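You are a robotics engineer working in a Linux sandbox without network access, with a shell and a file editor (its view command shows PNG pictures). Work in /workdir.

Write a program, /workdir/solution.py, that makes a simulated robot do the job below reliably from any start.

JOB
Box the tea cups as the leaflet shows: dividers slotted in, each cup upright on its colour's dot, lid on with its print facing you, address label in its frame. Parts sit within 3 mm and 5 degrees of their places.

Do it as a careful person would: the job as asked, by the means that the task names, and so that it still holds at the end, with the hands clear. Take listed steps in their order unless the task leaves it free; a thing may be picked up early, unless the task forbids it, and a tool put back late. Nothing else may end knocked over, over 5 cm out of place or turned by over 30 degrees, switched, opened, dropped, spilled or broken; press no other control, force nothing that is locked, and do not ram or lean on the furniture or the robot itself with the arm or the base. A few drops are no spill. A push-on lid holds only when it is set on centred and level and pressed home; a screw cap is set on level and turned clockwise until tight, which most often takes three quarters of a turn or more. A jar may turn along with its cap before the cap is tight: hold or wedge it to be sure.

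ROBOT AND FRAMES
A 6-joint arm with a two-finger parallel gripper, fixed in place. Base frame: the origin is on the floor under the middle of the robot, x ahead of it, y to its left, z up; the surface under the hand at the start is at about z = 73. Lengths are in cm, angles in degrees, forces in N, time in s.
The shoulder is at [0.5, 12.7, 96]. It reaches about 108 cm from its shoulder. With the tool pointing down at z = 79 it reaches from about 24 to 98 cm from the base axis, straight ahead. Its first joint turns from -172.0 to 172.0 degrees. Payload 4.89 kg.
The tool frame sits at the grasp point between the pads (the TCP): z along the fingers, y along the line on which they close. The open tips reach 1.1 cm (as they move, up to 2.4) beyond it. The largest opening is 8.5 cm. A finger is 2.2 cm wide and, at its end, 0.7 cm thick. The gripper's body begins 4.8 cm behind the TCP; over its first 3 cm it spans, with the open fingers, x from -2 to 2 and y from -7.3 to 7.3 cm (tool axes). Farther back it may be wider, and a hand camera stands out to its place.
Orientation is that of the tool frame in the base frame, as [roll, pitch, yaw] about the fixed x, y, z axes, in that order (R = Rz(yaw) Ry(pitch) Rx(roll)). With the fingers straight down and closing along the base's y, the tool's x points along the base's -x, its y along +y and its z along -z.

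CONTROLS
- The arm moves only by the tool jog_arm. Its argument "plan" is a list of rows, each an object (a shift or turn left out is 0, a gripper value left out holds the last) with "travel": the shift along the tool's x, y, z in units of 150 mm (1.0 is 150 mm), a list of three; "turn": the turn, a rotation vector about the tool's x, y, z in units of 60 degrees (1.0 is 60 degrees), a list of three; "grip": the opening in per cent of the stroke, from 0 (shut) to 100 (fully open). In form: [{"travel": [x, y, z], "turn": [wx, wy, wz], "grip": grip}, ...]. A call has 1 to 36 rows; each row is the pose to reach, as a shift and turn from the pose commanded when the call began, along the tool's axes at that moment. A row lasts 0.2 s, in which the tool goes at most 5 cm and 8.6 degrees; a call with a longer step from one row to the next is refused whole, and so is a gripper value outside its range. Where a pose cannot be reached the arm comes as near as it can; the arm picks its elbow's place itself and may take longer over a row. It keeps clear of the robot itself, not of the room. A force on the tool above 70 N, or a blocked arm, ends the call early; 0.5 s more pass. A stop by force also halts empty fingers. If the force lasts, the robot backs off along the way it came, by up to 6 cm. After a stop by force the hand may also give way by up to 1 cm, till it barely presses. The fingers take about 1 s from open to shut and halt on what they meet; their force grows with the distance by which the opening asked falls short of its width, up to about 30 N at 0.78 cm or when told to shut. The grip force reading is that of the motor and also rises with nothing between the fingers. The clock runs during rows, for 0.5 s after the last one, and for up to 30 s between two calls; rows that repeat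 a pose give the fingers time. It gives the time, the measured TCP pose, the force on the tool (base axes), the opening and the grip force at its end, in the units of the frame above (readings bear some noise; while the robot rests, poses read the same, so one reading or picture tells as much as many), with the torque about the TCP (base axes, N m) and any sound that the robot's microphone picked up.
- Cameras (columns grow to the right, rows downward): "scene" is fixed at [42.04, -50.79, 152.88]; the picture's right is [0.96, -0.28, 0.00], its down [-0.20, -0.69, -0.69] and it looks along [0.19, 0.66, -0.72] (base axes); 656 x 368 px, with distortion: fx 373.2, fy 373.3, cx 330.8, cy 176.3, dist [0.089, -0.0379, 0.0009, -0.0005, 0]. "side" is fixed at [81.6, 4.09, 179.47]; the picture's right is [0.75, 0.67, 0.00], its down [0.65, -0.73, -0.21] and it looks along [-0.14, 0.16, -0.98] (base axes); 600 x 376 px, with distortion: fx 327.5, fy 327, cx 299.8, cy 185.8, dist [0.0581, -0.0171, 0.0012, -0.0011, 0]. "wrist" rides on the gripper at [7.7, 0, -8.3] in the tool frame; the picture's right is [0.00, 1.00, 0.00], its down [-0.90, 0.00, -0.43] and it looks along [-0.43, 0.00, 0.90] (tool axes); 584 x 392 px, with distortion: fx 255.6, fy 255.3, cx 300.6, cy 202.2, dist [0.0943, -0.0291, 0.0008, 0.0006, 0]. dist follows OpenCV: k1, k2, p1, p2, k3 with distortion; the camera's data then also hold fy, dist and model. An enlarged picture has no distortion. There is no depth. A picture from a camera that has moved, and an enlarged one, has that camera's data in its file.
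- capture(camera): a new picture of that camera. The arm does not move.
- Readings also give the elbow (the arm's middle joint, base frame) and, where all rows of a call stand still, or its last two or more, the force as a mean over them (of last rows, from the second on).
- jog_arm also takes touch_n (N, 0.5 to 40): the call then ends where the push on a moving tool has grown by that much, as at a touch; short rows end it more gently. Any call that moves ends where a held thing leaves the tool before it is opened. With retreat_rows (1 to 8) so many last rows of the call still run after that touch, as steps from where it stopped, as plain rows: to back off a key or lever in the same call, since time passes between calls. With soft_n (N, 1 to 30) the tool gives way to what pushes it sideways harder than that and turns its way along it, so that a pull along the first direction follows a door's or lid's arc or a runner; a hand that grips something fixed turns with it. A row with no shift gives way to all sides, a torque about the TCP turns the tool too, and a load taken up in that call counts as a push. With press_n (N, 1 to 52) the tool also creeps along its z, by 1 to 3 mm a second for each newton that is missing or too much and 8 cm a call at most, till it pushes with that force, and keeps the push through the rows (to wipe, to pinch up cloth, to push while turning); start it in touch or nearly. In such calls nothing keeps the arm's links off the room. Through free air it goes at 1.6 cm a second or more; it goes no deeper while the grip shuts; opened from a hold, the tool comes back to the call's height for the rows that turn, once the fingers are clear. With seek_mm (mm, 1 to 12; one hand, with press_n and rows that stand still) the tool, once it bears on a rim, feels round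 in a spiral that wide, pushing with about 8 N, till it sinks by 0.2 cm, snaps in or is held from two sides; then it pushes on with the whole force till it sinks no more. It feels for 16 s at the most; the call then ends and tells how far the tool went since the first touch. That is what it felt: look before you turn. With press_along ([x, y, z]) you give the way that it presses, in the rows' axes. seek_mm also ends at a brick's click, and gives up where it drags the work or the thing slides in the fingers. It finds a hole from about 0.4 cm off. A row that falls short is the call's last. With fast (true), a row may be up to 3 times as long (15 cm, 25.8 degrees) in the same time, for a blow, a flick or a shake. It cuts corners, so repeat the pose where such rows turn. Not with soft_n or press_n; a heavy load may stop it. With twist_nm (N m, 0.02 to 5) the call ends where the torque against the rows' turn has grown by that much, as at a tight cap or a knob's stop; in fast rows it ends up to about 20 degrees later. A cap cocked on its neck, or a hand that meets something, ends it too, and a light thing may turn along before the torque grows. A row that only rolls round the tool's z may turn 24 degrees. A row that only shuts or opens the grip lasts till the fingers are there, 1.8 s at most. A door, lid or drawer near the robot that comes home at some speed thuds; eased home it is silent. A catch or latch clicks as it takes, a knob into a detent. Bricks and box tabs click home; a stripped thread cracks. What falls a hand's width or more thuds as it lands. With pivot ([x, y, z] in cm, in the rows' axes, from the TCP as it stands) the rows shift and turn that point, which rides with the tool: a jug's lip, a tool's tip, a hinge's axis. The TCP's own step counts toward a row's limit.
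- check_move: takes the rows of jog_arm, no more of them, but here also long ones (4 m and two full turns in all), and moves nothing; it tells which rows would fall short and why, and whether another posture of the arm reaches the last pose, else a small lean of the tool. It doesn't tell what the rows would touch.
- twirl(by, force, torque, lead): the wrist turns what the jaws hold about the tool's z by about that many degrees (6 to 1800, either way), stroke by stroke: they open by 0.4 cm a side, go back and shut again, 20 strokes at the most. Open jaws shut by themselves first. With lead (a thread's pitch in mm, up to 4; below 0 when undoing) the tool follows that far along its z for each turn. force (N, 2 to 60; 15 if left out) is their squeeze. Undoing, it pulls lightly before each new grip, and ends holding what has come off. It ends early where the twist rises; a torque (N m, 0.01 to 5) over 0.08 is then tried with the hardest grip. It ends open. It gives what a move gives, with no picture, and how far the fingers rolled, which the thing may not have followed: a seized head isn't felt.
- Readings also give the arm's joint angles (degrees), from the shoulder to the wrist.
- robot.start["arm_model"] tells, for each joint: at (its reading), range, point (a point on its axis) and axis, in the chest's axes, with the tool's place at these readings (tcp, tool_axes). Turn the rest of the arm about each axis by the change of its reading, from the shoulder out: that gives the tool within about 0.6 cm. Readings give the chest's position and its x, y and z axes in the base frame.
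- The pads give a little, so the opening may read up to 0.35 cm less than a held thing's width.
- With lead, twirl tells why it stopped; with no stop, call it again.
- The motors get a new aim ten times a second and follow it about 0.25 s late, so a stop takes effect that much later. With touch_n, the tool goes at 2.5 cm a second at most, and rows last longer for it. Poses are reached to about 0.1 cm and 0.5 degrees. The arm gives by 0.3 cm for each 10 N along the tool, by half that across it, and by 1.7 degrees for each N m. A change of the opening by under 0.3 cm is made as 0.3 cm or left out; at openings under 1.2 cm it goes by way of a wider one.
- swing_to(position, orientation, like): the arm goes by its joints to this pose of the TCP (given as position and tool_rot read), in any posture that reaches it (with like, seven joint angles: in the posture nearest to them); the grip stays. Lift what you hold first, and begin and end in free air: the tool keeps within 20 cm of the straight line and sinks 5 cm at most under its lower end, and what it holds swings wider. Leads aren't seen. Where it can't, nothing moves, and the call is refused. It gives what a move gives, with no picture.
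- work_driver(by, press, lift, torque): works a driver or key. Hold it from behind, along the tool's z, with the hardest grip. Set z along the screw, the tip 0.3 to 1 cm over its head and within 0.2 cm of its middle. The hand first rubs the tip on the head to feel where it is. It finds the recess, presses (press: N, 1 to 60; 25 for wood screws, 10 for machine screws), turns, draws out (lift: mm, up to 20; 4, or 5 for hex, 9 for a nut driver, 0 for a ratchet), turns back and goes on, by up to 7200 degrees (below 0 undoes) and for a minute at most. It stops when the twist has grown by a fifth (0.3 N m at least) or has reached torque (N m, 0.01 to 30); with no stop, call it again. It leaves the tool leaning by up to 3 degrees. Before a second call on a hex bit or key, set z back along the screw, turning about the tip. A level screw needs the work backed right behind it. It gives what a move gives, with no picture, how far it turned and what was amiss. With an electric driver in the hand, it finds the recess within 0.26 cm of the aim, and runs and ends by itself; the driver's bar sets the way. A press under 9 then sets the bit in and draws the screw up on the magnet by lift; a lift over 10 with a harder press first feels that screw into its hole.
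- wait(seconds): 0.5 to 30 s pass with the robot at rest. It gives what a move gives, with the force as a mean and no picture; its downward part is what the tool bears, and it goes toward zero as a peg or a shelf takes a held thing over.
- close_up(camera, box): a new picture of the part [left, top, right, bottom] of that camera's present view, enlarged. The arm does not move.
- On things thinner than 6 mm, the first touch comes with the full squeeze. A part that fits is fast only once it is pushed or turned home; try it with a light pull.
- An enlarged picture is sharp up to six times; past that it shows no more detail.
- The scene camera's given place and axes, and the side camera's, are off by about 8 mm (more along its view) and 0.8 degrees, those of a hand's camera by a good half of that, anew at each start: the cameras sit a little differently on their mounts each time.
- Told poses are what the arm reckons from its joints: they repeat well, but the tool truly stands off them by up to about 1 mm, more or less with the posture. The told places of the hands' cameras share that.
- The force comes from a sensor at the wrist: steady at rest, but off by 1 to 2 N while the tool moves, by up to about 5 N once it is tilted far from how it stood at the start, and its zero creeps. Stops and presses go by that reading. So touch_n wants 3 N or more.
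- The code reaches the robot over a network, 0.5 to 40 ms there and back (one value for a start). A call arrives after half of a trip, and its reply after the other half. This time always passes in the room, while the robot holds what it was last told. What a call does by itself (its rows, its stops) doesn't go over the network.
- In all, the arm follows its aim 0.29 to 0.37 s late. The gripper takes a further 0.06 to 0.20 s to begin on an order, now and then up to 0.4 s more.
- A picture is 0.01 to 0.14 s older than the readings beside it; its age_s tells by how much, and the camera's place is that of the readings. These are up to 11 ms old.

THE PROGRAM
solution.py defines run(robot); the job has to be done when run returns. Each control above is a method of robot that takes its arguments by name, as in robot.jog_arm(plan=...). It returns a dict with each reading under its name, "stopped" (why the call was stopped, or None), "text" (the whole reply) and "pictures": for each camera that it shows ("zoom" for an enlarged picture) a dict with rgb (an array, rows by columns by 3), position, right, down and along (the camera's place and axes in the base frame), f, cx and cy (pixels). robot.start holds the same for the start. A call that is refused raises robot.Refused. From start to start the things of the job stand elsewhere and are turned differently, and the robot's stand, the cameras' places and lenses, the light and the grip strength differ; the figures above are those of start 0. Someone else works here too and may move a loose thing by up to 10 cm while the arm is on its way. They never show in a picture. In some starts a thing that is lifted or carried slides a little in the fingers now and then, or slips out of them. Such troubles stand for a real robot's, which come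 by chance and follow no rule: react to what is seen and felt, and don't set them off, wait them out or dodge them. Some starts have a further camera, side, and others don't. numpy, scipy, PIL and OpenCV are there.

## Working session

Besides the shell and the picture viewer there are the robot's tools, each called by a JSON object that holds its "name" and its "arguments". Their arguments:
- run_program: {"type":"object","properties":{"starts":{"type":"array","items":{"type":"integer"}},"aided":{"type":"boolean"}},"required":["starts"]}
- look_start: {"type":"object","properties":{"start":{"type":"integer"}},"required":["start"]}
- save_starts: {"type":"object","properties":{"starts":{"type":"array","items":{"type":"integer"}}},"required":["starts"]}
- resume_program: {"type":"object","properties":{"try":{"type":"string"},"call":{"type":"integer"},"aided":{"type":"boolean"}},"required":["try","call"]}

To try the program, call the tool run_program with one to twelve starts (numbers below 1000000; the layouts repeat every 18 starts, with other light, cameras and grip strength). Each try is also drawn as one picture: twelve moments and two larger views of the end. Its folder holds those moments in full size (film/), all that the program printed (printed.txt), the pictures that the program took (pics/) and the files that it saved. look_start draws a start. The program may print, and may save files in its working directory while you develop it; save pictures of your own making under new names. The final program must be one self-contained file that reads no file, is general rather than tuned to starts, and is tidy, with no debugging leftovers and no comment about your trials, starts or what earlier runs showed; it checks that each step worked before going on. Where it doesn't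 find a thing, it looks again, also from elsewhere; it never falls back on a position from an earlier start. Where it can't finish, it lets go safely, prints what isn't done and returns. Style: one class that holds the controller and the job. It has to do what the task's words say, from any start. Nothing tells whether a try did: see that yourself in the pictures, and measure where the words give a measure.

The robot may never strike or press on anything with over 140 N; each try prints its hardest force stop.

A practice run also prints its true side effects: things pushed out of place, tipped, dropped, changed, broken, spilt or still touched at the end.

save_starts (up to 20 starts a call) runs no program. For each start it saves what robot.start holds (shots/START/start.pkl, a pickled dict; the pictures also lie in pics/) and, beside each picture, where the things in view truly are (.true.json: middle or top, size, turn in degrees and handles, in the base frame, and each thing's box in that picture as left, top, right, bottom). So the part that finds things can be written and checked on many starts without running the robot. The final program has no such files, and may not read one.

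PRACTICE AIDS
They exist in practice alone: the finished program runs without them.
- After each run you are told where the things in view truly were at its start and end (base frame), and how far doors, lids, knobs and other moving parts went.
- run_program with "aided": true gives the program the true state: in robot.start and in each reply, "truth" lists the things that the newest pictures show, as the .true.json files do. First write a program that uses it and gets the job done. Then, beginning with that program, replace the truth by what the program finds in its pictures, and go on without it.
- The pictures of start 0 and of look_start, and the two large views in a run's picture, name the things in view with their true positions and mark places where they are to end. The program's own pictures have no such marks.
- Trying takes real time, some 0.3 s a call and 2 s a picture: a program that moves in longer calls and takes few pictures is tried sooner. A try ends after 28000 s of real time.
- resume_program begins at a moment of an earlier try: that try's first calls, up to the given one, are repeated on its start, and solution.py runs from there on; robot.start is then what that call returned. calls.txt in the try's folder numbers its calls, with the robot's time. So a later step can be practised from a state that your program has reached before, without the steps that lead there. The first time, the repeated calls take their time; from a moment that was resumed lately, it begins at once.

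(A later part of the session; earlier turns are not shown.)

```bash
cd /workdir && cat src/12_fit.py
```

```text
def shows(view, points):
    """Whether the points lie in the picture and clear of the fingers."""
    local = (np.asarray(points, float) - view.place) @ view.axes
    across, down = (local[..., k] / np.maximum(local[..., 2], 1e-3) for k in (0, 1))
    return in_picture(view, points) & ((down < 0.08 + 0.006 * view.opening) | (np.abs(across) < view.opening / 24))


def light(rgb):
    return np.log(rgb + 12)


def slope(values, step, order=1, blur=0.7):
    """A derivative along each row of samples, per pixel; the samples lie step pixels apart."""
    return ndimage.gaussian_filter1d(values, blur / step, 1, order=order, mode="nearest") / step ** order


def any_edge(rgb, step, _scale=None):
    return np.linalg.norm(slope(light(rgb), step), axis=-1)


def rising_edge(rgb, step, _scale):
    return slope(np.sqrt(rgb.max(-1)), step) / 4


def paper_edge(rgb, step, _scale):
    white = rgb.min(-1)
    return -2 * slope(white, step) / (white.max(1, keepdims=True) + 12)


def gold_line(rgb, step, scale):
    """How clearly the frame's line runs through each sample, at scale pixels to the centimetre."""
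    blur = max(0.8, 0.4 * FRAME_LINE * scale)
    return -slope(np.sqrt(np.maximum(rgb[..., 1] - 0.6 * rgb[..., 2], 0) + 4) / 3, step, 2, blur) * blur ** 2


def fit_outline(views, model, state, reaches, response=any_edge, weights=None):
    """Fit a model's edges to the pictures. The model gives points and tangents for a state and a view.

    Returns the state and the share of the model's visible points that found an edge where the fit puts it.
    """
    start = state = np.array(state, float)
    weights = np.full(len(state), 0.05) if weights is None else np.asarray(weights)
    for reach in reaches:
        marks, count = [], 0
        for view in views:
            points, tangents = model(state, view)
            index = np.flatnonzero(shows(view, points))
            if len(index) < 3:
                continue
            pixels = project(view, points[index])
            normals = (project(view, points[index] + 0.01 * tangents[index]) - pixels)[:, ::-1] * [-1, 1]
            normals /= np.linalg.norm(normals, axis=1, keepdims=True) + 1e-12
            scale = view.focal[0] / np.median((points[index] - view.place) @ view.axes[:, 2])
            span = max(reach * scale, 1.2)
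            offsets = np.linspace(-1, 1, 81) * (span + 3 + 0.15 * scale)
            rays = (pixels[:, None] + normals[:, None] * offsets[None, :, None]).astype(np.float32)
            rgb = cv2.remap(view.rgb, rays[..., 0], rays[..., 1], cv2.INTER_CUBIC, borderMode=cv2.BORDER_REPLICATE)
            inside = np.abs(offsets) <= span
            shift, strength = peak_offsets(
                response(np.clip(rgb, 0, 255), offsets[1] - offsets[0], scale)[:, inside], offsets[inside])
            found = (strength > 0.04) & (np.abs(shift) < 0.95 * span)
            marks.append((view, index[found], (pixels + normals * shift[:, None])[found], normals[found], scale))
            count += len(index)
        if count == 0 or sum(len(mark[1]) for mark in marks) < 2 * len(state):
            return state, 0.0

        def misfit(state):
            return np.concatenate([np.sum((project(view, model(state, view)[0][index]) - pixels) * normals, 1) / scale
                                   for view, index, pixels, normals, scale in marks] + [weights * (state - start)])

        fit = least_squares(misfit, state, loss="cauchy", f_scale=reach / 5)
        state = fit.x
    limits = np.concatenate([np.full(len(mark[1]), max(0.05, 0.6 / mark[4])) for mark in marks])
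    return state, np.sum(np.abs(fit.fun[:len(limits)]) < limits) / count


def edge_field(rgb):
    """The direction of the edges in a picture as doubled angles, of length near 1 where an edge is clear."""
    logs = ndimage.gaussian_filter(light(rgb), (0.8, 0.8, 0))
    slopes = np.gradient(logs, axis=0) + 1j * np.gradient(logs, axis=1)
    return np.sum(slopes ** 2, -1) / (np.sum(np.abs(slopes) ** 2, -1) + 0.04 ** 2)


def peaks(score, least, spacing):
    """Indices of the local maxima above the least score, the highest first."""
    found = np.argwhere((score == ndimage.maximum_filter(score, spacing)) & (score > least))
    return sorted(map(tuple, found), key=lambda index: -score[index])


def bore_outline(centre, axes=np.eye(3)):
    rays = circle(48) @ axes.T
    return centre + rays * CUP_BORE, np.cross(axes[:, 2], rays)


def blend(views, grid, feature, margin=0.0):
    """A feature of the pictures on a level grid, averaged over the views with most weight on the steepest."""
    total, seen = 0.0, 1e-3
    size = 2 * int(margin / (grid[1, 0, 0] - grid[0, 0, 0])) + 1
    for view in views:
        weight = ndimage.minimum_filter(shows(view, grid), size, mode="nearest") * (
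            (view.place[2] - grid[0, 0, 2]) / np.linalg.norm(grid - view.place, axis=-1)) ** 3
        total, seen = total + weight * feature(sample(view, grid)), seen + weight
    return total / seen


def match(grid, radius, yaws, *layers):
    """Slide a turning template over the grid. A layer is a feature map and its weights at (along, across).

    An edge field counts as 1 on edges across the yaw and -1 on edges along it.
    Returns the best score at each place and the yaw that gave it.
    """
    offsets = radii(radius, grid[1, 0, 0] - grid[0, 0, 0])
    best, best_yaw = np.full(grid.shape[:2], -np.inf), np.zeros(grid.shape[:2])
    for yaw in yaws:
        spin = np.exp(-1j * np.radians(yaw))
        local = offsets * spin
        score = sum(cv2.filter2D(np.float32((feature * spin ** 2).real if np.iscomplexobj(feature) else feature), -1,
                                 np.float32(weights(local.real, local.imag)), borderType=cv2.BORDER_CONSTANT)
                    for feature, weights in layers)
        best_yaw[score > best] = yaw
        best = np.maximum(best, score)
    return best, best_yaw


def mean_over(mask):
    return mask / np.sum(mask)


def outside(along, across, half):
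    """The distance beyond a rectangle's outline; below 0 within it."""
    return np.maximum(np.abs(along) - half[0], np.abs(across) - half[1])


def tinted(rgb, middle, spread, least):
    """From 0 to 1, how surely a colour has about that hue and at least that saturation."""
    return (np.clip((saturation(rgb) - least) / 0.1, 0, 1)
            * np.clip((spread - np.abs(wrap(hue(rgb) - middle))) / 8, 0, 1))


def card_brown(rgb):
    return tinted(rgb, 32, 24, 0.15)


def gold(rgb):
    return tinted(rgb, 40, 28, 0.2)


def maroon(rgb):
    return tinted(rgb, 350, 24, 0.2)


def thin_lines(rgb):
    """From 0 to 1, how clearly a thin bright line of the dividers' colour runs through each sample."""
    logs = light(rgb[..., 0])
    xx, xy, yy = (ndimage.gaussian_filter(logs, 1.3, order=order) for order in ((2, 0), (1, 1), (0, 2)))
    on_lid = ndimage.grey_opening(maroon(rgb), 3)
    return np.clip((np.hypot(xx - yy, 2 * xy) - xx - yy) / 0.08, 0, 1) * card_brown(rgb) * (1 - ndimage.maximum_filter(on_lid, 9))


def find_dividers(views, centre, half, length, yaws=range(0, 180, 2)):
    """Standing dividers of this length whose top edges lie at the centre's height, the clearest first."""
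    grid = level_grid(centre, half, 0.12)

    def weights(along, across):
        strip, past = np.exp(-(across / 0.16) ** 2), np.abs(along) - length / 2
        return mean_over(strip * (past < 0)) - 0.5 * mean_over(strip * (past > 0.2) * (past < 1.5))

    score, yaw = match(grid, length / 2 + 1.5, yaws, (blend(views, grid, thin_lines), weights))
    return [SimpleNamespace(place=grid[index], yaw=yaw[index], length=length, score=score[index])
            for index in peaks(score, 0.3, int(6 / 0.12))]


def find_lid(views, centre, half):
    """The lid whose top lies at the centre's height; its yaw points from the handle to the frame."""
    grid = level_grid(centre, half, 0.25)

    def top(along, across):
        beyond = outside(along, across, LID_HALF)
        return mean_over(beyond < 0) - 0.5 * mean_over((beyond > 0.2) * (beyond < 1.5))

    def frame(along, across):
        beyond = np.abs(outside(along - FRAME_AT, across, FRAME_HALF))
        return mean_over(beyond < 0.25) - mean_over((beyond > 0.5) * (beyond < 1.0))

    golden = blend(views, grid, gold)
    score, yaw = match(grid, 17, range(0, 360, 3), (np.maximum(blend(views, grid, maroon), golden), top), (golden, frame))
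    index = np.unravel_index(np.argmax(score), score.shape)
    return SimpleNamespace(place=grid[index], yaw=yaw[index], score=score[index])


def find_label(views, centre, half):
    """The label lying at the centre's height; its yaw is the way its text reads."""
    grid = level_grid(centre, half, 0.15)

    def paper(rgb):
        logs = light(rgb.min(-1))
        sheet = ndimage.grey_closing(logs, 7)
        return np.clip((logs - ndimage.minimum_filter(sheet, 9)) / 0.25, 0, 1) * (saturation(rgb) < 0.2)

    def ink(rgb):
        logs = light(rgb.max(-1))
        return np.clip((ndimage.grey_closing(logs, 7) - logs) / 0.4, 0, 1)

    def margin(along, across):
        beyond = outside(along, across, LABEL_HALF)
        return mean_over((beyond < -0.08) * (beyond > -0.4)) - mean_over((beyond > 0.1) * (beyond < 0.45))

    def barcode(along, across):
        return mean_over(outside(along, across + 1.4, (2.5, 0.45)) < 0) - mean_over(np.abs(outside(along, across, LABEL_HALF)) < 0.3)

    score, yaw = match(grid, 5.2, range(0, 360, 4), (blend(views, grid, paper), margin), (blend(views, grid, ink), barcode))
    index = np.unravel_index(np.argmax(score), score.shape)
    return SimpleNamespace(place=grid[index], yaw=yaw[index], score=score[index])


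def find_leaflet(views, centre, half):
    """The middle of the leaflet's lower edge, which lies at the centre's height, and the way it leans back."""
    grid = level_grid(centre, half, 0.25)

    def brighter(rgb):
        return np.clip(ndimage.gaussian_filter(light(rgb.min(-1)), 1, order=(1, 0)) / 0.06, -1, 1)

    def foot(along, across):
        strip, past = np.exp(-(along / 0.3) ** 2), np.abs(across) - LEAFLET_WIDTH / 2
        return mean_over(strip * (past < 0)) - 0.3 * mean_over(strip * (past > 0.3) * (past < 3))

    score, yaw = match(grid, LEAFLET_WIDTH / 2 + 3, np.arange(-20, 20.1, 1), (blend(views, grid, brighter), foot))
    index = np.unravel_index(np.argmax(score), score.shape)
    up, side, _ = (turn(Z, yaw[index]) @ turn(Y, -LEAFLET_LEAN)).T
    ys = np.arange(-50, 50, 0.2)
    sheet = grid[index] + np.arange(1, 12)[:, None, None] * up + ys[:, None] * side
    rise = sum(np.mean(np.clip(slope(light(sample(view, sheet).min(-1)), 1, blur=2) / 0.06, -1, 1) * shows(view, sheet), 0)
               for view in views)
    width = round(LEAFLET_WIDTH / 0.2)
    middle = ys[np.argmax(rise[:-width] - rise[width:])] + LEAFLET_WIDTH / 2
    return SimpleNamespace(place=grid[index] + side * middle, yaw=yaw[index], score=score[index])


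def find_cups(views, centre, half):
    """Upright cups whose rims lie at the centre's height, the clearest first."""
    grid = level_grid(centre, half, 0.1)
    offsets = radii(CUP_RADIUS + 0.3, 0.1)
    ring = sum(np.exp(-((np.abs(offsets) - radius) / 0.1) ** 2) for radius in (CUP_BORE, CUP_RADIUS))
    kernel = mean_over(ring) * np.exp(-2j * np.angle(offsets))
    score = blend(views, grid, lambda rgb: fftconvolve(edge_field(rgb), kernel, "same").real, 1.8)
    cups = []
    for index in peaks(score, 0.57, 35):
        watching = [view for view in views if shows(view, bore_outline(grid[index])[0]).mean() > 0.8]
        place, share = fit_outline(watching, lambda p, _: bore_outline(at_height(p, centre[2])), grid[index][:2],
                                   (0.25, 0.12), rising_edge)
        place = at_height(place, centre[2])
        if share > 0.3:
            inside = place + circle(24)[None] * np.array([1.3, 1.6, 1.9])[:, None, None]
            colour = colour_name(np.array([sample(view, inside) for view in watching]))
            cups.append(SimpleNamespace(place=place, axis=Z, colour=colour, share=share, score=score[index]))
    return cups


def cup_outline(rim, axis, view):
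    """Points and tangents on the silhouette of a cup."""
    side = np.cross(axis, view.place - rim)
    side /= np.linalg.norm(side)
    arc = np.linspace(0.3, np.pi - 0.3, 14)
    profiles = [(np.linspace(0.2, CUP_WAIST - 0.1, 12), np.full(12, CUP_RADIUS)),
                np.linspace((CUP_WAIST, CUP_RADIUS), (CUP_HEIGHT, CUP_FOOT), 6)[1:-1].T]
    curves = [rim - np.outer(depths, axis) + np.outer(widths, side) * sign for depths, widths in profiles for sign in (1, -1)]
    for end, radius, out in ((rim, CUP_RADIUS, axis), (rim - axis * CUP_HEIGHT, CUP_FOOT, -axis)):
        bulge = np.cross(axis, side) * np.sign((view.place - end) @ out)
        curves.append(end + radius * (np.outer(np.cos(arc), side) + np.outer(np.sin(arc), bulge)))
    return np.concatenate(curves), np.concatenate([np.gradient(curve, axis=0) for curve in curves])


def upright(cup):
    return cup.axis[2] > 0.95


def cup_middle(cup):
    return cup.place - cup.axis * CUP_HEIGHT / 2


def fit_fallen_cup(views, middle, yaw):
    """The cup that lies about there, with its mouth whichever way along the yaw fits better; None if none does."""
    def pose(state):
        axis = turn(Z, state[3]) @ turn(Y, state[4]) @ X
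        return state[:3] + axis * CUP_HEIGHT / 2, axis

    views = sorted((view for view in views if shows(view, middle + circle(8) * 3).all()),
                   key=lambda view: np.linalg.norm(view.place - middle))[:5]
    state, share = max((fit_outline(views, lambda state, view: cup_outline(*pose(state), view), [*middle, way, 0],
                                    (0.8, 0.4, 0.2), any_edge, [0.05, 0.05, 0.3, 0.003, 0.02])
                        for way in (yaw, yaw + 180)), key=lambda fit: fit[1])
    if share < 0.5:
        return None
    rim, axis = pose(state)
    top = state[:3] + np.linspace(-2, 2, 9)[:, None, None] * axis + circle(6) * 0.8 + Z * 1.6
    return SimpleNamespace(place=rim, axis=axis, colour=colour_name(np.array([sample(view, top) for view in views])),
                           share=share)


def find_fallen_cups(views, centre, half):
    """Places at the centre's height, and yaws, where something like a cup lies on its side; the clearest first."""
    grid = level_grid(centre, half, 0.15)

    def outline(along, across):
        sides = np.exp(-((np.abs(across) - CUP_RADIUS) / 0.25) ** 2) * (np.abs(along) < 2.5)
        ends = np.exp(-((np.abs(along) - CUP_HEIGHT / 2) / 0.5) ** 2) * (np.abs(across) < 1.3)
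        return 0.7 * mean_over(ends) - mean_over(sides)

    score, yaw = match(grid, 5, range(0, 180, 6), (blend(views, grid, edge_field, 0.6), outline))
    return [(grid[index], yaw[index], score[index]) for index in peaks(score, 0.8, 20)]


def rectangle(half, step=0.25, inset=0.35):
    """Points on the outline of a level rectangle, with their anticlockwise tangents."""
    points, tangents = [], []
    for quarter in range(4):
        out, ahead = turn(Z, 90 * quarter)[:, :2].T
        span = half[1 - quarter % 2] - inset
        for t in np.linspace(-span, span, int(2 * span / step)):
            points.append(out * half[quarter % 2] + ahead * t)
            tangents.append(ahead)
    return np.array(points), np.array(tangents)


def placed(outline, place, axes):
    return place + outline[0] @ axes.T, outline[1] @ axes.T


def fit_level(views, outline, thing, reaches, response):
    """The place and yaw at which a level outline fits the pictures, starting from the thing's."""
    height = thing.place[2]
    state, share = fit_outline(views, lambda p, _: placed(outline, at_height(p, height), turn(Z, p[2])),
                               [*thing.place[:2], thing.yaw], reaches, response, [0.05, 0.05, 0.005])
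    return SimpleNamespace(place=at_height(state, height), yaw=state[2], share=share)


def frame_outline():
    """The line of the gold frame, from the middle of the lid's top."""
    points, tangents = rectangle(FRAME_HALF)
    return points + X * FRAME_AT, tangents


def hand_points(opening):
    """Points on the hand's surface, in the tool frame."""
    half, tip = opening / 2, tip_reach(opening)
    profile = np.array([(3.75, 0, -10), (2.0, 0, -7.8), (2.0, 0, -4.8), (2.0, half + 0.4, -1.8), (1.1, half, -1.6),
                        (1.1, half, tip), (1.1, half + 0.7, tip), (1.1, half + 1.3, tip - 0.8), (1.4, half + 1.3, -1.2),
                        (1.4, half + 3.2, -2.2), (2.0, max(half + 3.7, 6.2), -5.5), (2.0, 7.3, -7.8), (3.75, 3.75, -10)])
    camera = np.array([(3.75, 1.5, -9.3), (6.3, 1.5, -9.3), (8.8, 1.5, -8.2), (9.8, 1.5, -10.6), (7.3, 1.5, -11.7)])
    cable = np.array([(-2.0, 1.5, -8.2), (-5.7, 1.5, -8.2), (-5.7, 1.5, -12.0)])

    def dense(corners):
        return np.concatenate([np.linspace(a, b, 4)[:-1] for a, b in zip(corners, corners[1:])] + [corners[-1:]])

    return np.concatenate([dense(profile) * (x, y, 1) for x in (-1, 0, 1) for y in (-1, 1)]
                          + [dense(part) * (1, y, 1) for part in (camera, cable) for y in (-1, 0, 1)])


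def pinching(yaw, elevation):
    """Tool axes that point along the yaw and down by the elevation, with one finger over the other."""
    return turn(Z, yaw) @ turn(Y, elevation - 90) @ facing(90)


def measure_divider(view, divider):
    """The divider's place and yaw from a picture taken nearly in its plane, or None where it is not there."""
    along, across, _ = turn(Z, divider.yaw).T
    half = divider.length / 2
    ts, ss = np.arange(-half + 0.2, half - 0.1, 0.1), np.arange(-50, 51) * 0.025
    pixel = np.linalg.norm(divider.place - view.place) / view.focal[0]
    rgb = sample(view, divider.place + ts[:, None, None] * along + ss[None, :, None] * across)
    edges = np.minimum(any_edge(rgb, 0.025 / pixel), 0.3)
    tops = np.sqrt(np.roll(edges, 6, 1) * np.roll(edges, -6, 1)) * card_brown(rgb) * light(rgb[..., 0])
    ends = np.arange(-36, 37) / 2
    first, last = (grid[..., None] for grid in np.meshgrid(ends, ends, indexing="ij"))
    columns = 50 + first + (last - first) * (ts + half) / (2 * half)
    score = ndimage.map_coordinates(tops, [np.arange(len(ts)) + 0 * columns, columns], order=1).mean(-1)
    first, last = ends[list(np.unravel_index(np.argmax(score), score.shape))] * 0.025
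    yaw = divider.yaw + np.degrees((last - first) / (2 * half))
    place, along = divider.place + across * (first + last) / 2, turn(Z, yaw) @ X

    offsets = np.arange(-60, 61) * 0.025
    ends = place + along * (np.array([-half, half])[:, None, None] + offsets[:, None])
    rgb = sample(view, ends)
    brown = card_brown(rgb)
    falls = (np.roll(brown, 8, 1) - np.roll(brown, -8, 1)) * [[-1], [1]]
    stops = any_edge(rgb, 0.025 / pixel) * np.maximum(falls, 0) * shows(view, ends)
    (shift,), (strength,) = peak_offsets(stops.sum(0)[None, 10:-10], offsets[10:-10])
    if score.max() < 0.4 or strength < 0.04:
        return None
    return SimpleNamespace(place=place + along * shift, yaw=yaw, length=divider.length, score=score.max(), strength=strength)


def fit_lid(views, lid, reaches):
    """The lid's pose, fitted to the line of its frame from a guess; None where the pictures don't bear it out."""
    outline = frame_outline()

    def pose(state):
        return lid.place + lid.axes @ state[:3], lid.axes @ turn(state[3:], 1)

    state, share = fit_outline(views, lambda state, _: placed(outline, *pose(state)), np.zeros(6), reaches, gold_line,
                               [0.05, 0.05, 0.05, 0.02, 0.01, 0.01])
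    place, axes = pose(state)
    return SimpleNamespace(place=place, axes=axes, yaw=heading(axes[:, 0]), share=share) if share > 0.6 else None


def label_path(middle, yaw):
    """Tool poses that bend the pinched label down to this place while its far edge rests where it is to end."""
    along, axes = turn(Z, yaw) @ X, pinching(yaw, LABEL_SLANT)
    far = np.linspace(LABEL_SLANT, 0, 12)
    slopes = np.radians([np.append(far, [0, 0]), np.append((LABEL_SLANT + 2 * far) / 3, [15, 10])])
    folds = middle + along * LABEL_HALF[0] + LABEL_THIRD * (
        np.outer(np.sin(slopes).sum(0), Z) - np.outer(np.cos(slopes).sum(0), along))
    return [(fold - axes[:, 2] * (tip_reach(0) + LABEL_THIRD - LABEL_PINCH), axes) for fold in folds]


def fit_label(view, near, thirds=(-1, 0, 1)):
    """The level label near a place and yaw, fitted by the outline of these thirds; None where it is not seen."""
    points, tangents = rectangle(LABEL_HALF, 0.15, 0.25)
    part = np.isin(np.round(points[:, 0] / LABEL_THIRD), thirds)
    label = fit_level([view], (points[part], tangents[part]), near, (1.0, 0.6, 0.3, 0.12), paper_edge)
    margin = label.place + (points[part] * 0.9) @ turn(Z, label.yaw).T
    return label if label.share > 0.7 and colour_name(sample(view, margin[None])) == "white" else None
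```

```bash
cd /workdir && cat src/20_ctrl.py
```

```text
class Trouble(Exception):
    """A step did not work."""


class CupBoxer:
    """The arm's controller and the packing job."""

    def __init__(self, robot):
        self.robot = robot
        self.reading = robot.start
        self.aim, self.aim_axes = self.pose()
        self.mount = np.zeros(6)
        self.balance = np.ones(3)
        self.table = TABLE_ABOUT
        self.box = self.box_axes = self.box_yaw = self.dot_colours = None
        self.lid = self.label = self.leaflet = self.ground = self.load = None
        self.cups, self.dividers, self.racks = [], [], []
        self.measure_arm(robot.start)

    # ---------------------------------------------------------------- the arm

    def measure_arm(self, start):
        """Link lengths from the arm's model."""
        model = start["arm_model"]
        points, axes = np.array(model["point"]), np.array(model["axis"])
        side = axes[1]

        def in_plane(vector):
            return np.linalg.norm(vector - side * (vector @ side))

        wrist = points[5] + axes[5] * ((points[6] - points[5]) @ axes[5])
        self.arm = SimpleNamespace(
            shoulder=np.array(start["chest position"]) + points[0],
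            length=in_plane(points[3] - points[1]) + in_plane(points[4] - points[3]),
            offset=(wrist - points[0]) @ side,
            link=np.linalg.norm(wrist - points[5]),
            tool=np.linalg.norm(np.array(model["tcp"]) - wrist))

    def posture(self, place, axes):
        """How the arm stands for a pose: the reach left over, the last joint's angle and the wrist's joints."""
        arm = self.arm
        wrist = place - axes[:, 2] * arm.tool
        out = wrist - arm.shoulder
        side = turn(Z, heading(out) - np.degrees(np.arcsin(min(1.0, arm.offset / flat(out))))) @ Y
        link = np.cross(axes[:, 2], side)
        link /= np.linalg.norm(link)
        bend = wrist - link * arm.link
        forearm = bend - side * arm.offset
        roll = np.degrees(np.arctan2(axes[:, 1] @ link, -axes[:, 0] @ link))
        return SimpleNamespace(spare=arm.length - np.linalg.norm(forearm - arm.shoulder), roll=roll,
                               joints=np.array([wrist, bend, (bend + forearm) / 2, forearm]))

    def reaches(self, place, axes, spare=0.3):
        posture = self.posture(place, axes)
        return posture.spare > spare and abs(posture.roll) < ROLL_LIMIT

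    def within_reach(self, place, axes, spare=1.0):
        """The place, drawn toward the robot as far as the arm needs."""
        place = np.array(place, float)
        inward = at_height(self.arm.shoulder - place, 0)
        inward /= np.linalg.norm(inward)
        for _ in range(200):
            if self.posture(place, axes).spare > spare:
                break
            place += inward * 0.25
        return place

    def pose(self):
        return (np.array(self.reading["position"], float),
                Rotation.from_euler("xyz", self.reading["tool_rot"], degrees=True).as_matrix())

    def follow(self, poses, opening=None, free=True, **options):
        """Run through the poses, one to a row. Returns why the arm stopped early, or None."""
        while poses:
            rows = []
            for place, axes in poses[:36]:
                rotation = turn_vector(self.aim_axes.T @ axes)
                if np.linalg.norm(rotation) > 140:
                    break
                rows.append({"travel": (self.aim_axes.T @ (place - self.aim) / 15).tolist(),
                             "turn": (rotation / 60).tolist()})
            if opening is not None:
                rows[0]["grip"] = float(np.clip(100 * opening / STROKE, 0, 100))
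            self.reading = self.robot.jog_arm(plan=rows, **options)
            self.aim, self.aim_axes = poses[len(rows) - 1]
            poses = poses[len(rows):]
            place, axes = self.pose()
            twist = turn_vector(axes @ self.aim_axes.T)
            miss = max(np.linalg.norm(place - self.aim) / 0.25, np.linalg.norm(twist) / 0.7)
            stop = self.reading["stopped"] or (free and miss > 3 and "the arm fell short")
            if stop or free:
                # The rows count from the robot's own aim, so the aim kept here is eased toward the readings.
                trust = 1.0 if stop or miss > 1 else 0.2
                self.aim = self.aim + trust * (place - self.aim)
                self.aim_axes = turn(twist, trust) @ self.aim_axes
            self.check_load()
            if stop:
                return stop
        return None

    def holds(self, width):
        return width - min(0.45, width / 2) < self.reading["opening"] < width + 0.3 and self.reading["finger_force"] > 5

    def check_load(self):
        """Raise a trouble if the thing that should be in the jaws is gone."""
        if self.load and not self.holds(self.load.width):
            load, self.load = self.load, None
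            self.set_jaws(0)
            if not self.holds(load.width):
                raise Trouble(f"{load.name} slipped out of the fingers")
            self.load = load

    def line(self, start, start_axes, place, axes, step):
        """Poses along a straight line; the tool rolls the way round that its last joint allows."""
        swing = turn_vector(rotation_onto(start_axes[:, 2], axes[:, 2]))
        roll = turn_vector((turn(swing, 1) @ start_axes).T @ axes)[2]
        joint_roll = self.posture(place, axes).roll - self.posture(start, start_axes).roll
        roll = joint_roll + wrap(roll - joint_roll)
        count = int(np.ceil(max(np.linalg.norm(place - start) / step,
                                np.hypot(roll, np.linalg.norm(swing)) / min(8.0, 3 * step + 2), 1)))
        return [(start + (place - start) * t, turn(swing, t) @ start_axes @ turn(Z, roll * t))
                for t in np.arange(1, count + 1) / count]

    def move(self, place, axes=None, opening=None, step=CARRY_STEP):
        """Go straight through free air."""
        poses = self.line(self.aim, self.aim_axes, place, self.aim_axes if axes is None else axes, step)
        self.go(poses, opening)

    def go(self, poses, opening=None):
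        stop = self.follow(poses + poses[-1:], opening)
        if stop:
            raise Trouble(f"a move ended early: {stop}")

    def home_in(self, place, axes):
        """Go to a pose nearby and take out what the arm is left off by."""
        for _ in range(3):
            self.move(place, axes, step=0.5)
            at, turned = self.pose()
            if np.linalg.norm(at - place) < 0.05 and np.linalg.norm(turn_vector(turned.T @ axes)) < 0.16:
                break
            self.aim, self.aim_axes = at, turned

    def travel(self, place, axes, height, opening=None):
        """Rise to this height over the table, cross over in front of the leaflet and come down to the pose."""
        start = at_height(self.aim, max(self.table + height, self.aim[2]))
        end = at_height(place, max(self.table + height, place[2]))
        corners = [(start, self.aim_axes), (end, axes), (place, axes)]
        if self.leaflet and (flat(end - start) > 6 or np.linalg.norm(turn_vector(axes.T @ self.aim_axes)) > 10):
            corners[1:1] = [(self.before_leaflet(*corner), corner[1]) for corner in corners[:2]]
        poses = [(self.aim, self.aim_axes)]
        for corner in corners:
            if np.linalg.norm(corner[0] - poses[-1][0]) > 0.01 or not np.allclose(corner[1], poses[-1][1]):
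                poses += self.line(*poses[-1], *corner, CARRY_STEP if self.load else FREE_STEP)
        self.go([(self.within_reach(p, a, 0.1), a) for p, a in poses[1:] or poses], opening)

    def before_leaflet(self, place, axes):
        """The place, drawn toward the robot till the hand can turn there without meeting the leaflet's plane."""
        points = np.array([place - Z * 7, place, place - axes[:, 2] * 8.5, *self.posture(place, axes).joints])
        gaps = self.over_leaflet(points) - [2.5, 6, 11, 8, 8, 8, 8]
        return place + X * min(0.0, gaps.min()) / np.sin(np.radians(LEAFLET_LEAN))

    def over_leaflet(self, points):
        return (points - self.leaflet.place) @ turn(Z, self.leaflet.yaw) @ turn(Y, -LEAFLET_LEAN) @ Z

    def lower(self, place, force=4, step=0.4):
        """Go to the place until the tool touches. Returns how far above it the tool ends."""
        self.follow(self.line(self.aim, self.aim_axes, place, self.aim_axes, step), touch_n=force, free=False)
        return self.pose()[0][2] - place[2]

    def set_jaws(self, opening):
        self.follow([(self.aim, self.aim_axes)] * 3, opening, free=False)

    def grip(self, place, width, name, askew=0.0):
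        """Come down to the place and close the jaws on a thing of this width.

        A thing that may sit askew, and so much wider, is raised a little so that the pads can square it up.
        """
        if self.lower(place, force=5, step=0.5) > 0.3:
            raise Trouble(f"the fingers met something above {name}")
        opening = self.reading["opening"]
        self.set_jaws(0)
        if askew and width - 0.45 < self.reading["opening"] < width + askew:
            self.aim = self.pose()[0]
            self.move(self.aim + Z, step=0.2)
        if not self.holds(width):
            self.lower(place)
            self.set_jaws(opening)
            raise Trouble(f"the jaws missed {name}")
        self.load = SimpleNamespace(name=name, width=width, place=place, axes=self.aim_axes)

    def release(self, play=1.3):
        """Open the jaws by the play and rise clear of what they held."""
        self.load = None
        self.set_jaws(self.reading["opening"] + play)
        self.move(self.within_reach(self.aim + Z * 4.5, self.aim_axes, 0.1), step=1.5)

    def slide_in(self, place, axes, enough):
        """Lower the held part from just over its place till it is within enough of it, nudging it past rims."""
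        for x, y, twist in NUDGES:
            goal = place + axes @ [x, y, 0]
            self.home_in(at_height(goal, self.aim[2]), turn(Z, twist) @ axes)
            if self.lower(goal - Z * 0.15, step=0.3) < enough:
                return
            self.move(self.aim + Z * 0.8, step=0.4)
        raise Trouble(f"{self.load.name} does not go into its place")

    def push_down(self, top, force):
        """Push with the shut fingertips on a surface that belongs at top. Returns how far above that it ends."""
        place = top + Z * tip_reach(0)
        self.travel(place + Z * 3.2, facing(self.box_yaw + 45), place[2] + 3.2 - self.table, 0)
        return self.lower(place - Z * 0.8, force, 0.3) - 0.8

    def stand_clear(self):
        """Put a held thing back where it was taken, let go and rise."""
        with suppress(Trouble):
            if self.load:
                self.travel(self.load.place + Z * 4, self.load.axes, self.aim[2] - self.table + 3)
                self.slide_in(self.load.place, self.load.axes, 1.2)
        with suppress(Trouble):
            if self.load:
                self.release()
            self.move(self.within_reach(at_height(self.aim, max(self.aim[2], self.table + 16)), self.aim_axes, 0.1))

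    # ---------------------------------------------------------------- the cameras

    def look(self):
        picture = self.robot.capture(camera="wrist")["pictures"]["wrist"]
        view = make_view(picture, self.mount, self.reading["opening"])
        view.rgb /= self.balance
        return view

    def viewpoint(self, target, distance, yaw=0.0, pitch=0.0, above=0.0):
        """The pose from which the wrist camera has the target at this distance, so many degrees above its middle."""
        axes = facing(yaw, pitch)
        sight = axes @ turn(Y, above - CAMERA_TILT) @ Z
        return target - sight * distance - axes @ CAMERA_AT, axes

    def look_at(self, target, distance, yaw=0.0, pitch=0.0, above=0.0):
        """Look from that viewpoint, or from the nearest one that is in reach and clear, with the jaws open."""
        for pitch in np.arange(pitch, -46, -5):
            place, axes = self.viewpoint(target, distance, yaw, pitch, above)
            if flat(self.within_reach(place, axes) - place) < 0.1 * distance:
                break
        place = self.within_reach(place, axes)
        while self.leaflet and self.room(place, axes, STROKE) < 1.5:
            place = self.within_reach(place + Z - X / 2, axes)
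        self.travel(place, axes, 18, STROKE)
        return self.look()

    # ---------------------------------------------------------------- the box

    def in_box(self, point):
        return self.box + np.asarray(point, float) @ self.box_axes.T

    def box_guesses(self):
        """Places where a picture shows something like the dots, the clearest first; then from further viewpoints."""
        views = [make_view(picture) for picture in self.robot.start["pictures"].values()]
        for y in (None, 10, -25, 40, -50):
            if y is not None:
                self.travel(np.array([60, y, self.table + 45]), facing(), 35, STROKE)
                views = [self.look()]
            guesses = [find_dot_grid(view, [72, 0], (40, 70)) for view in views]
            for score, centre, yaw in sorted(guesses, key=lambda guess: -guess[0]):
                if score > 5.5:
                    yield centre, yaw

    def find_box(self):
        for centre, yaw in self.box_guesses():
            place, axes = self.viewpoint(centre, 38, 0, 12)
            self.travel(self.within_reach(place, axes), axes, 30, STROKE)
            score, centre, yaw = find_dot_grid(self.look(), centre, 25)
            if score > 6 and self.calibrate(centre, yaw):
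                return
        raise Trouble("the box was not found")

    def calibrate(self, centre, yaw):
        """Fit the box's pose and the wrist camera's mounting to the dots, seen from several sides."""
        views = [self.look_at(centre, distance, side, pitch, 4) for side, pitch, distance in (
            (45, 15, 28), (90, 22, 33), (90, -8, 31), (0, 12, 25), (-45, 15, 28), (-90, 22, 33), (-90, -8, 31))]
        views += [self.look_at(centre + Y * y, 30, 0, 16, 4) for y in (-15, 15)]
        guesses = [find_dot_grid(view, centre, 16) for view in views]
        dots = [middle + CELLS @ turn(Z, turned).T for _, middle, turned in guesses]
        state = np.concatenate([np.zeros(6), centre, [0, 0, yaw]])

        def layout(state):
            for view in views:
                remount(view, state[:6])
            return state[6:9] + CELLS @ turn(state[9:], 1).T

        for reach in (0.6, 0.3):
            seen = [(view, cell, find_dot(view, dot, reach)) for view, guess in zip(views, dots)
                    for cell, dot in enumerate(guess)]
            seen = [(view, cell, project(view, dot)) for view, cell, dot in seen if dot is not None]
            if len(seen) < 25:
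                return False

            def misfit(state):
                model = layout(state)
                return np.concatenate([project(view, model[cell]) - pixel for view, cell, pixel in seen]
                                      + [0.2 * state[:6], 0.3 * state[9:11]])

            fit = least_squares(misfit, state, loss="cauchy" if reach < 0.5 else "soft_l1", f_scale=0.4)
            state = fit.x
            dots = [layout(state)] * len(views)
        if len({cell for _, cell, _ in seen}) < len(CELLS) or np.median(np.abs(fit.fun)) > 0.5:
            return False
        self.mount, self.box, self.box_yaw, self.box_axes = state[:6], state[6:9], state[11], turn(Z, state[11])
        self.table = self.box[2] - FLOOR
        pixels = np.concatenate([view.rgb[::4, ::4].reshape(-1, 3) for view in views]) + 1
        self.balance = self.balance * np.median(pixels / pixels.mean(1, keepdims=True), axis=0)
        self.dot_colours = [self.dot_colour([view for view, c, _ in seen if c == cell], dots[0][cell])
                            for cell in range(len(CELLS))]
        return True

    @staticmethod
    def dot_colour(views, dot):
        """The dot's colour, taken against the floor round it."""
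        points = dot + circle(16)[None] * np.array([0.5, 0.9, 1.8])[:, None, None]
        colours = [sample(view, points) for view in views]
        return colour_name(np.array([200 * rgb[:2] / np.median(rgb[2] + 1, axis=0) for rgb in colours]))
```

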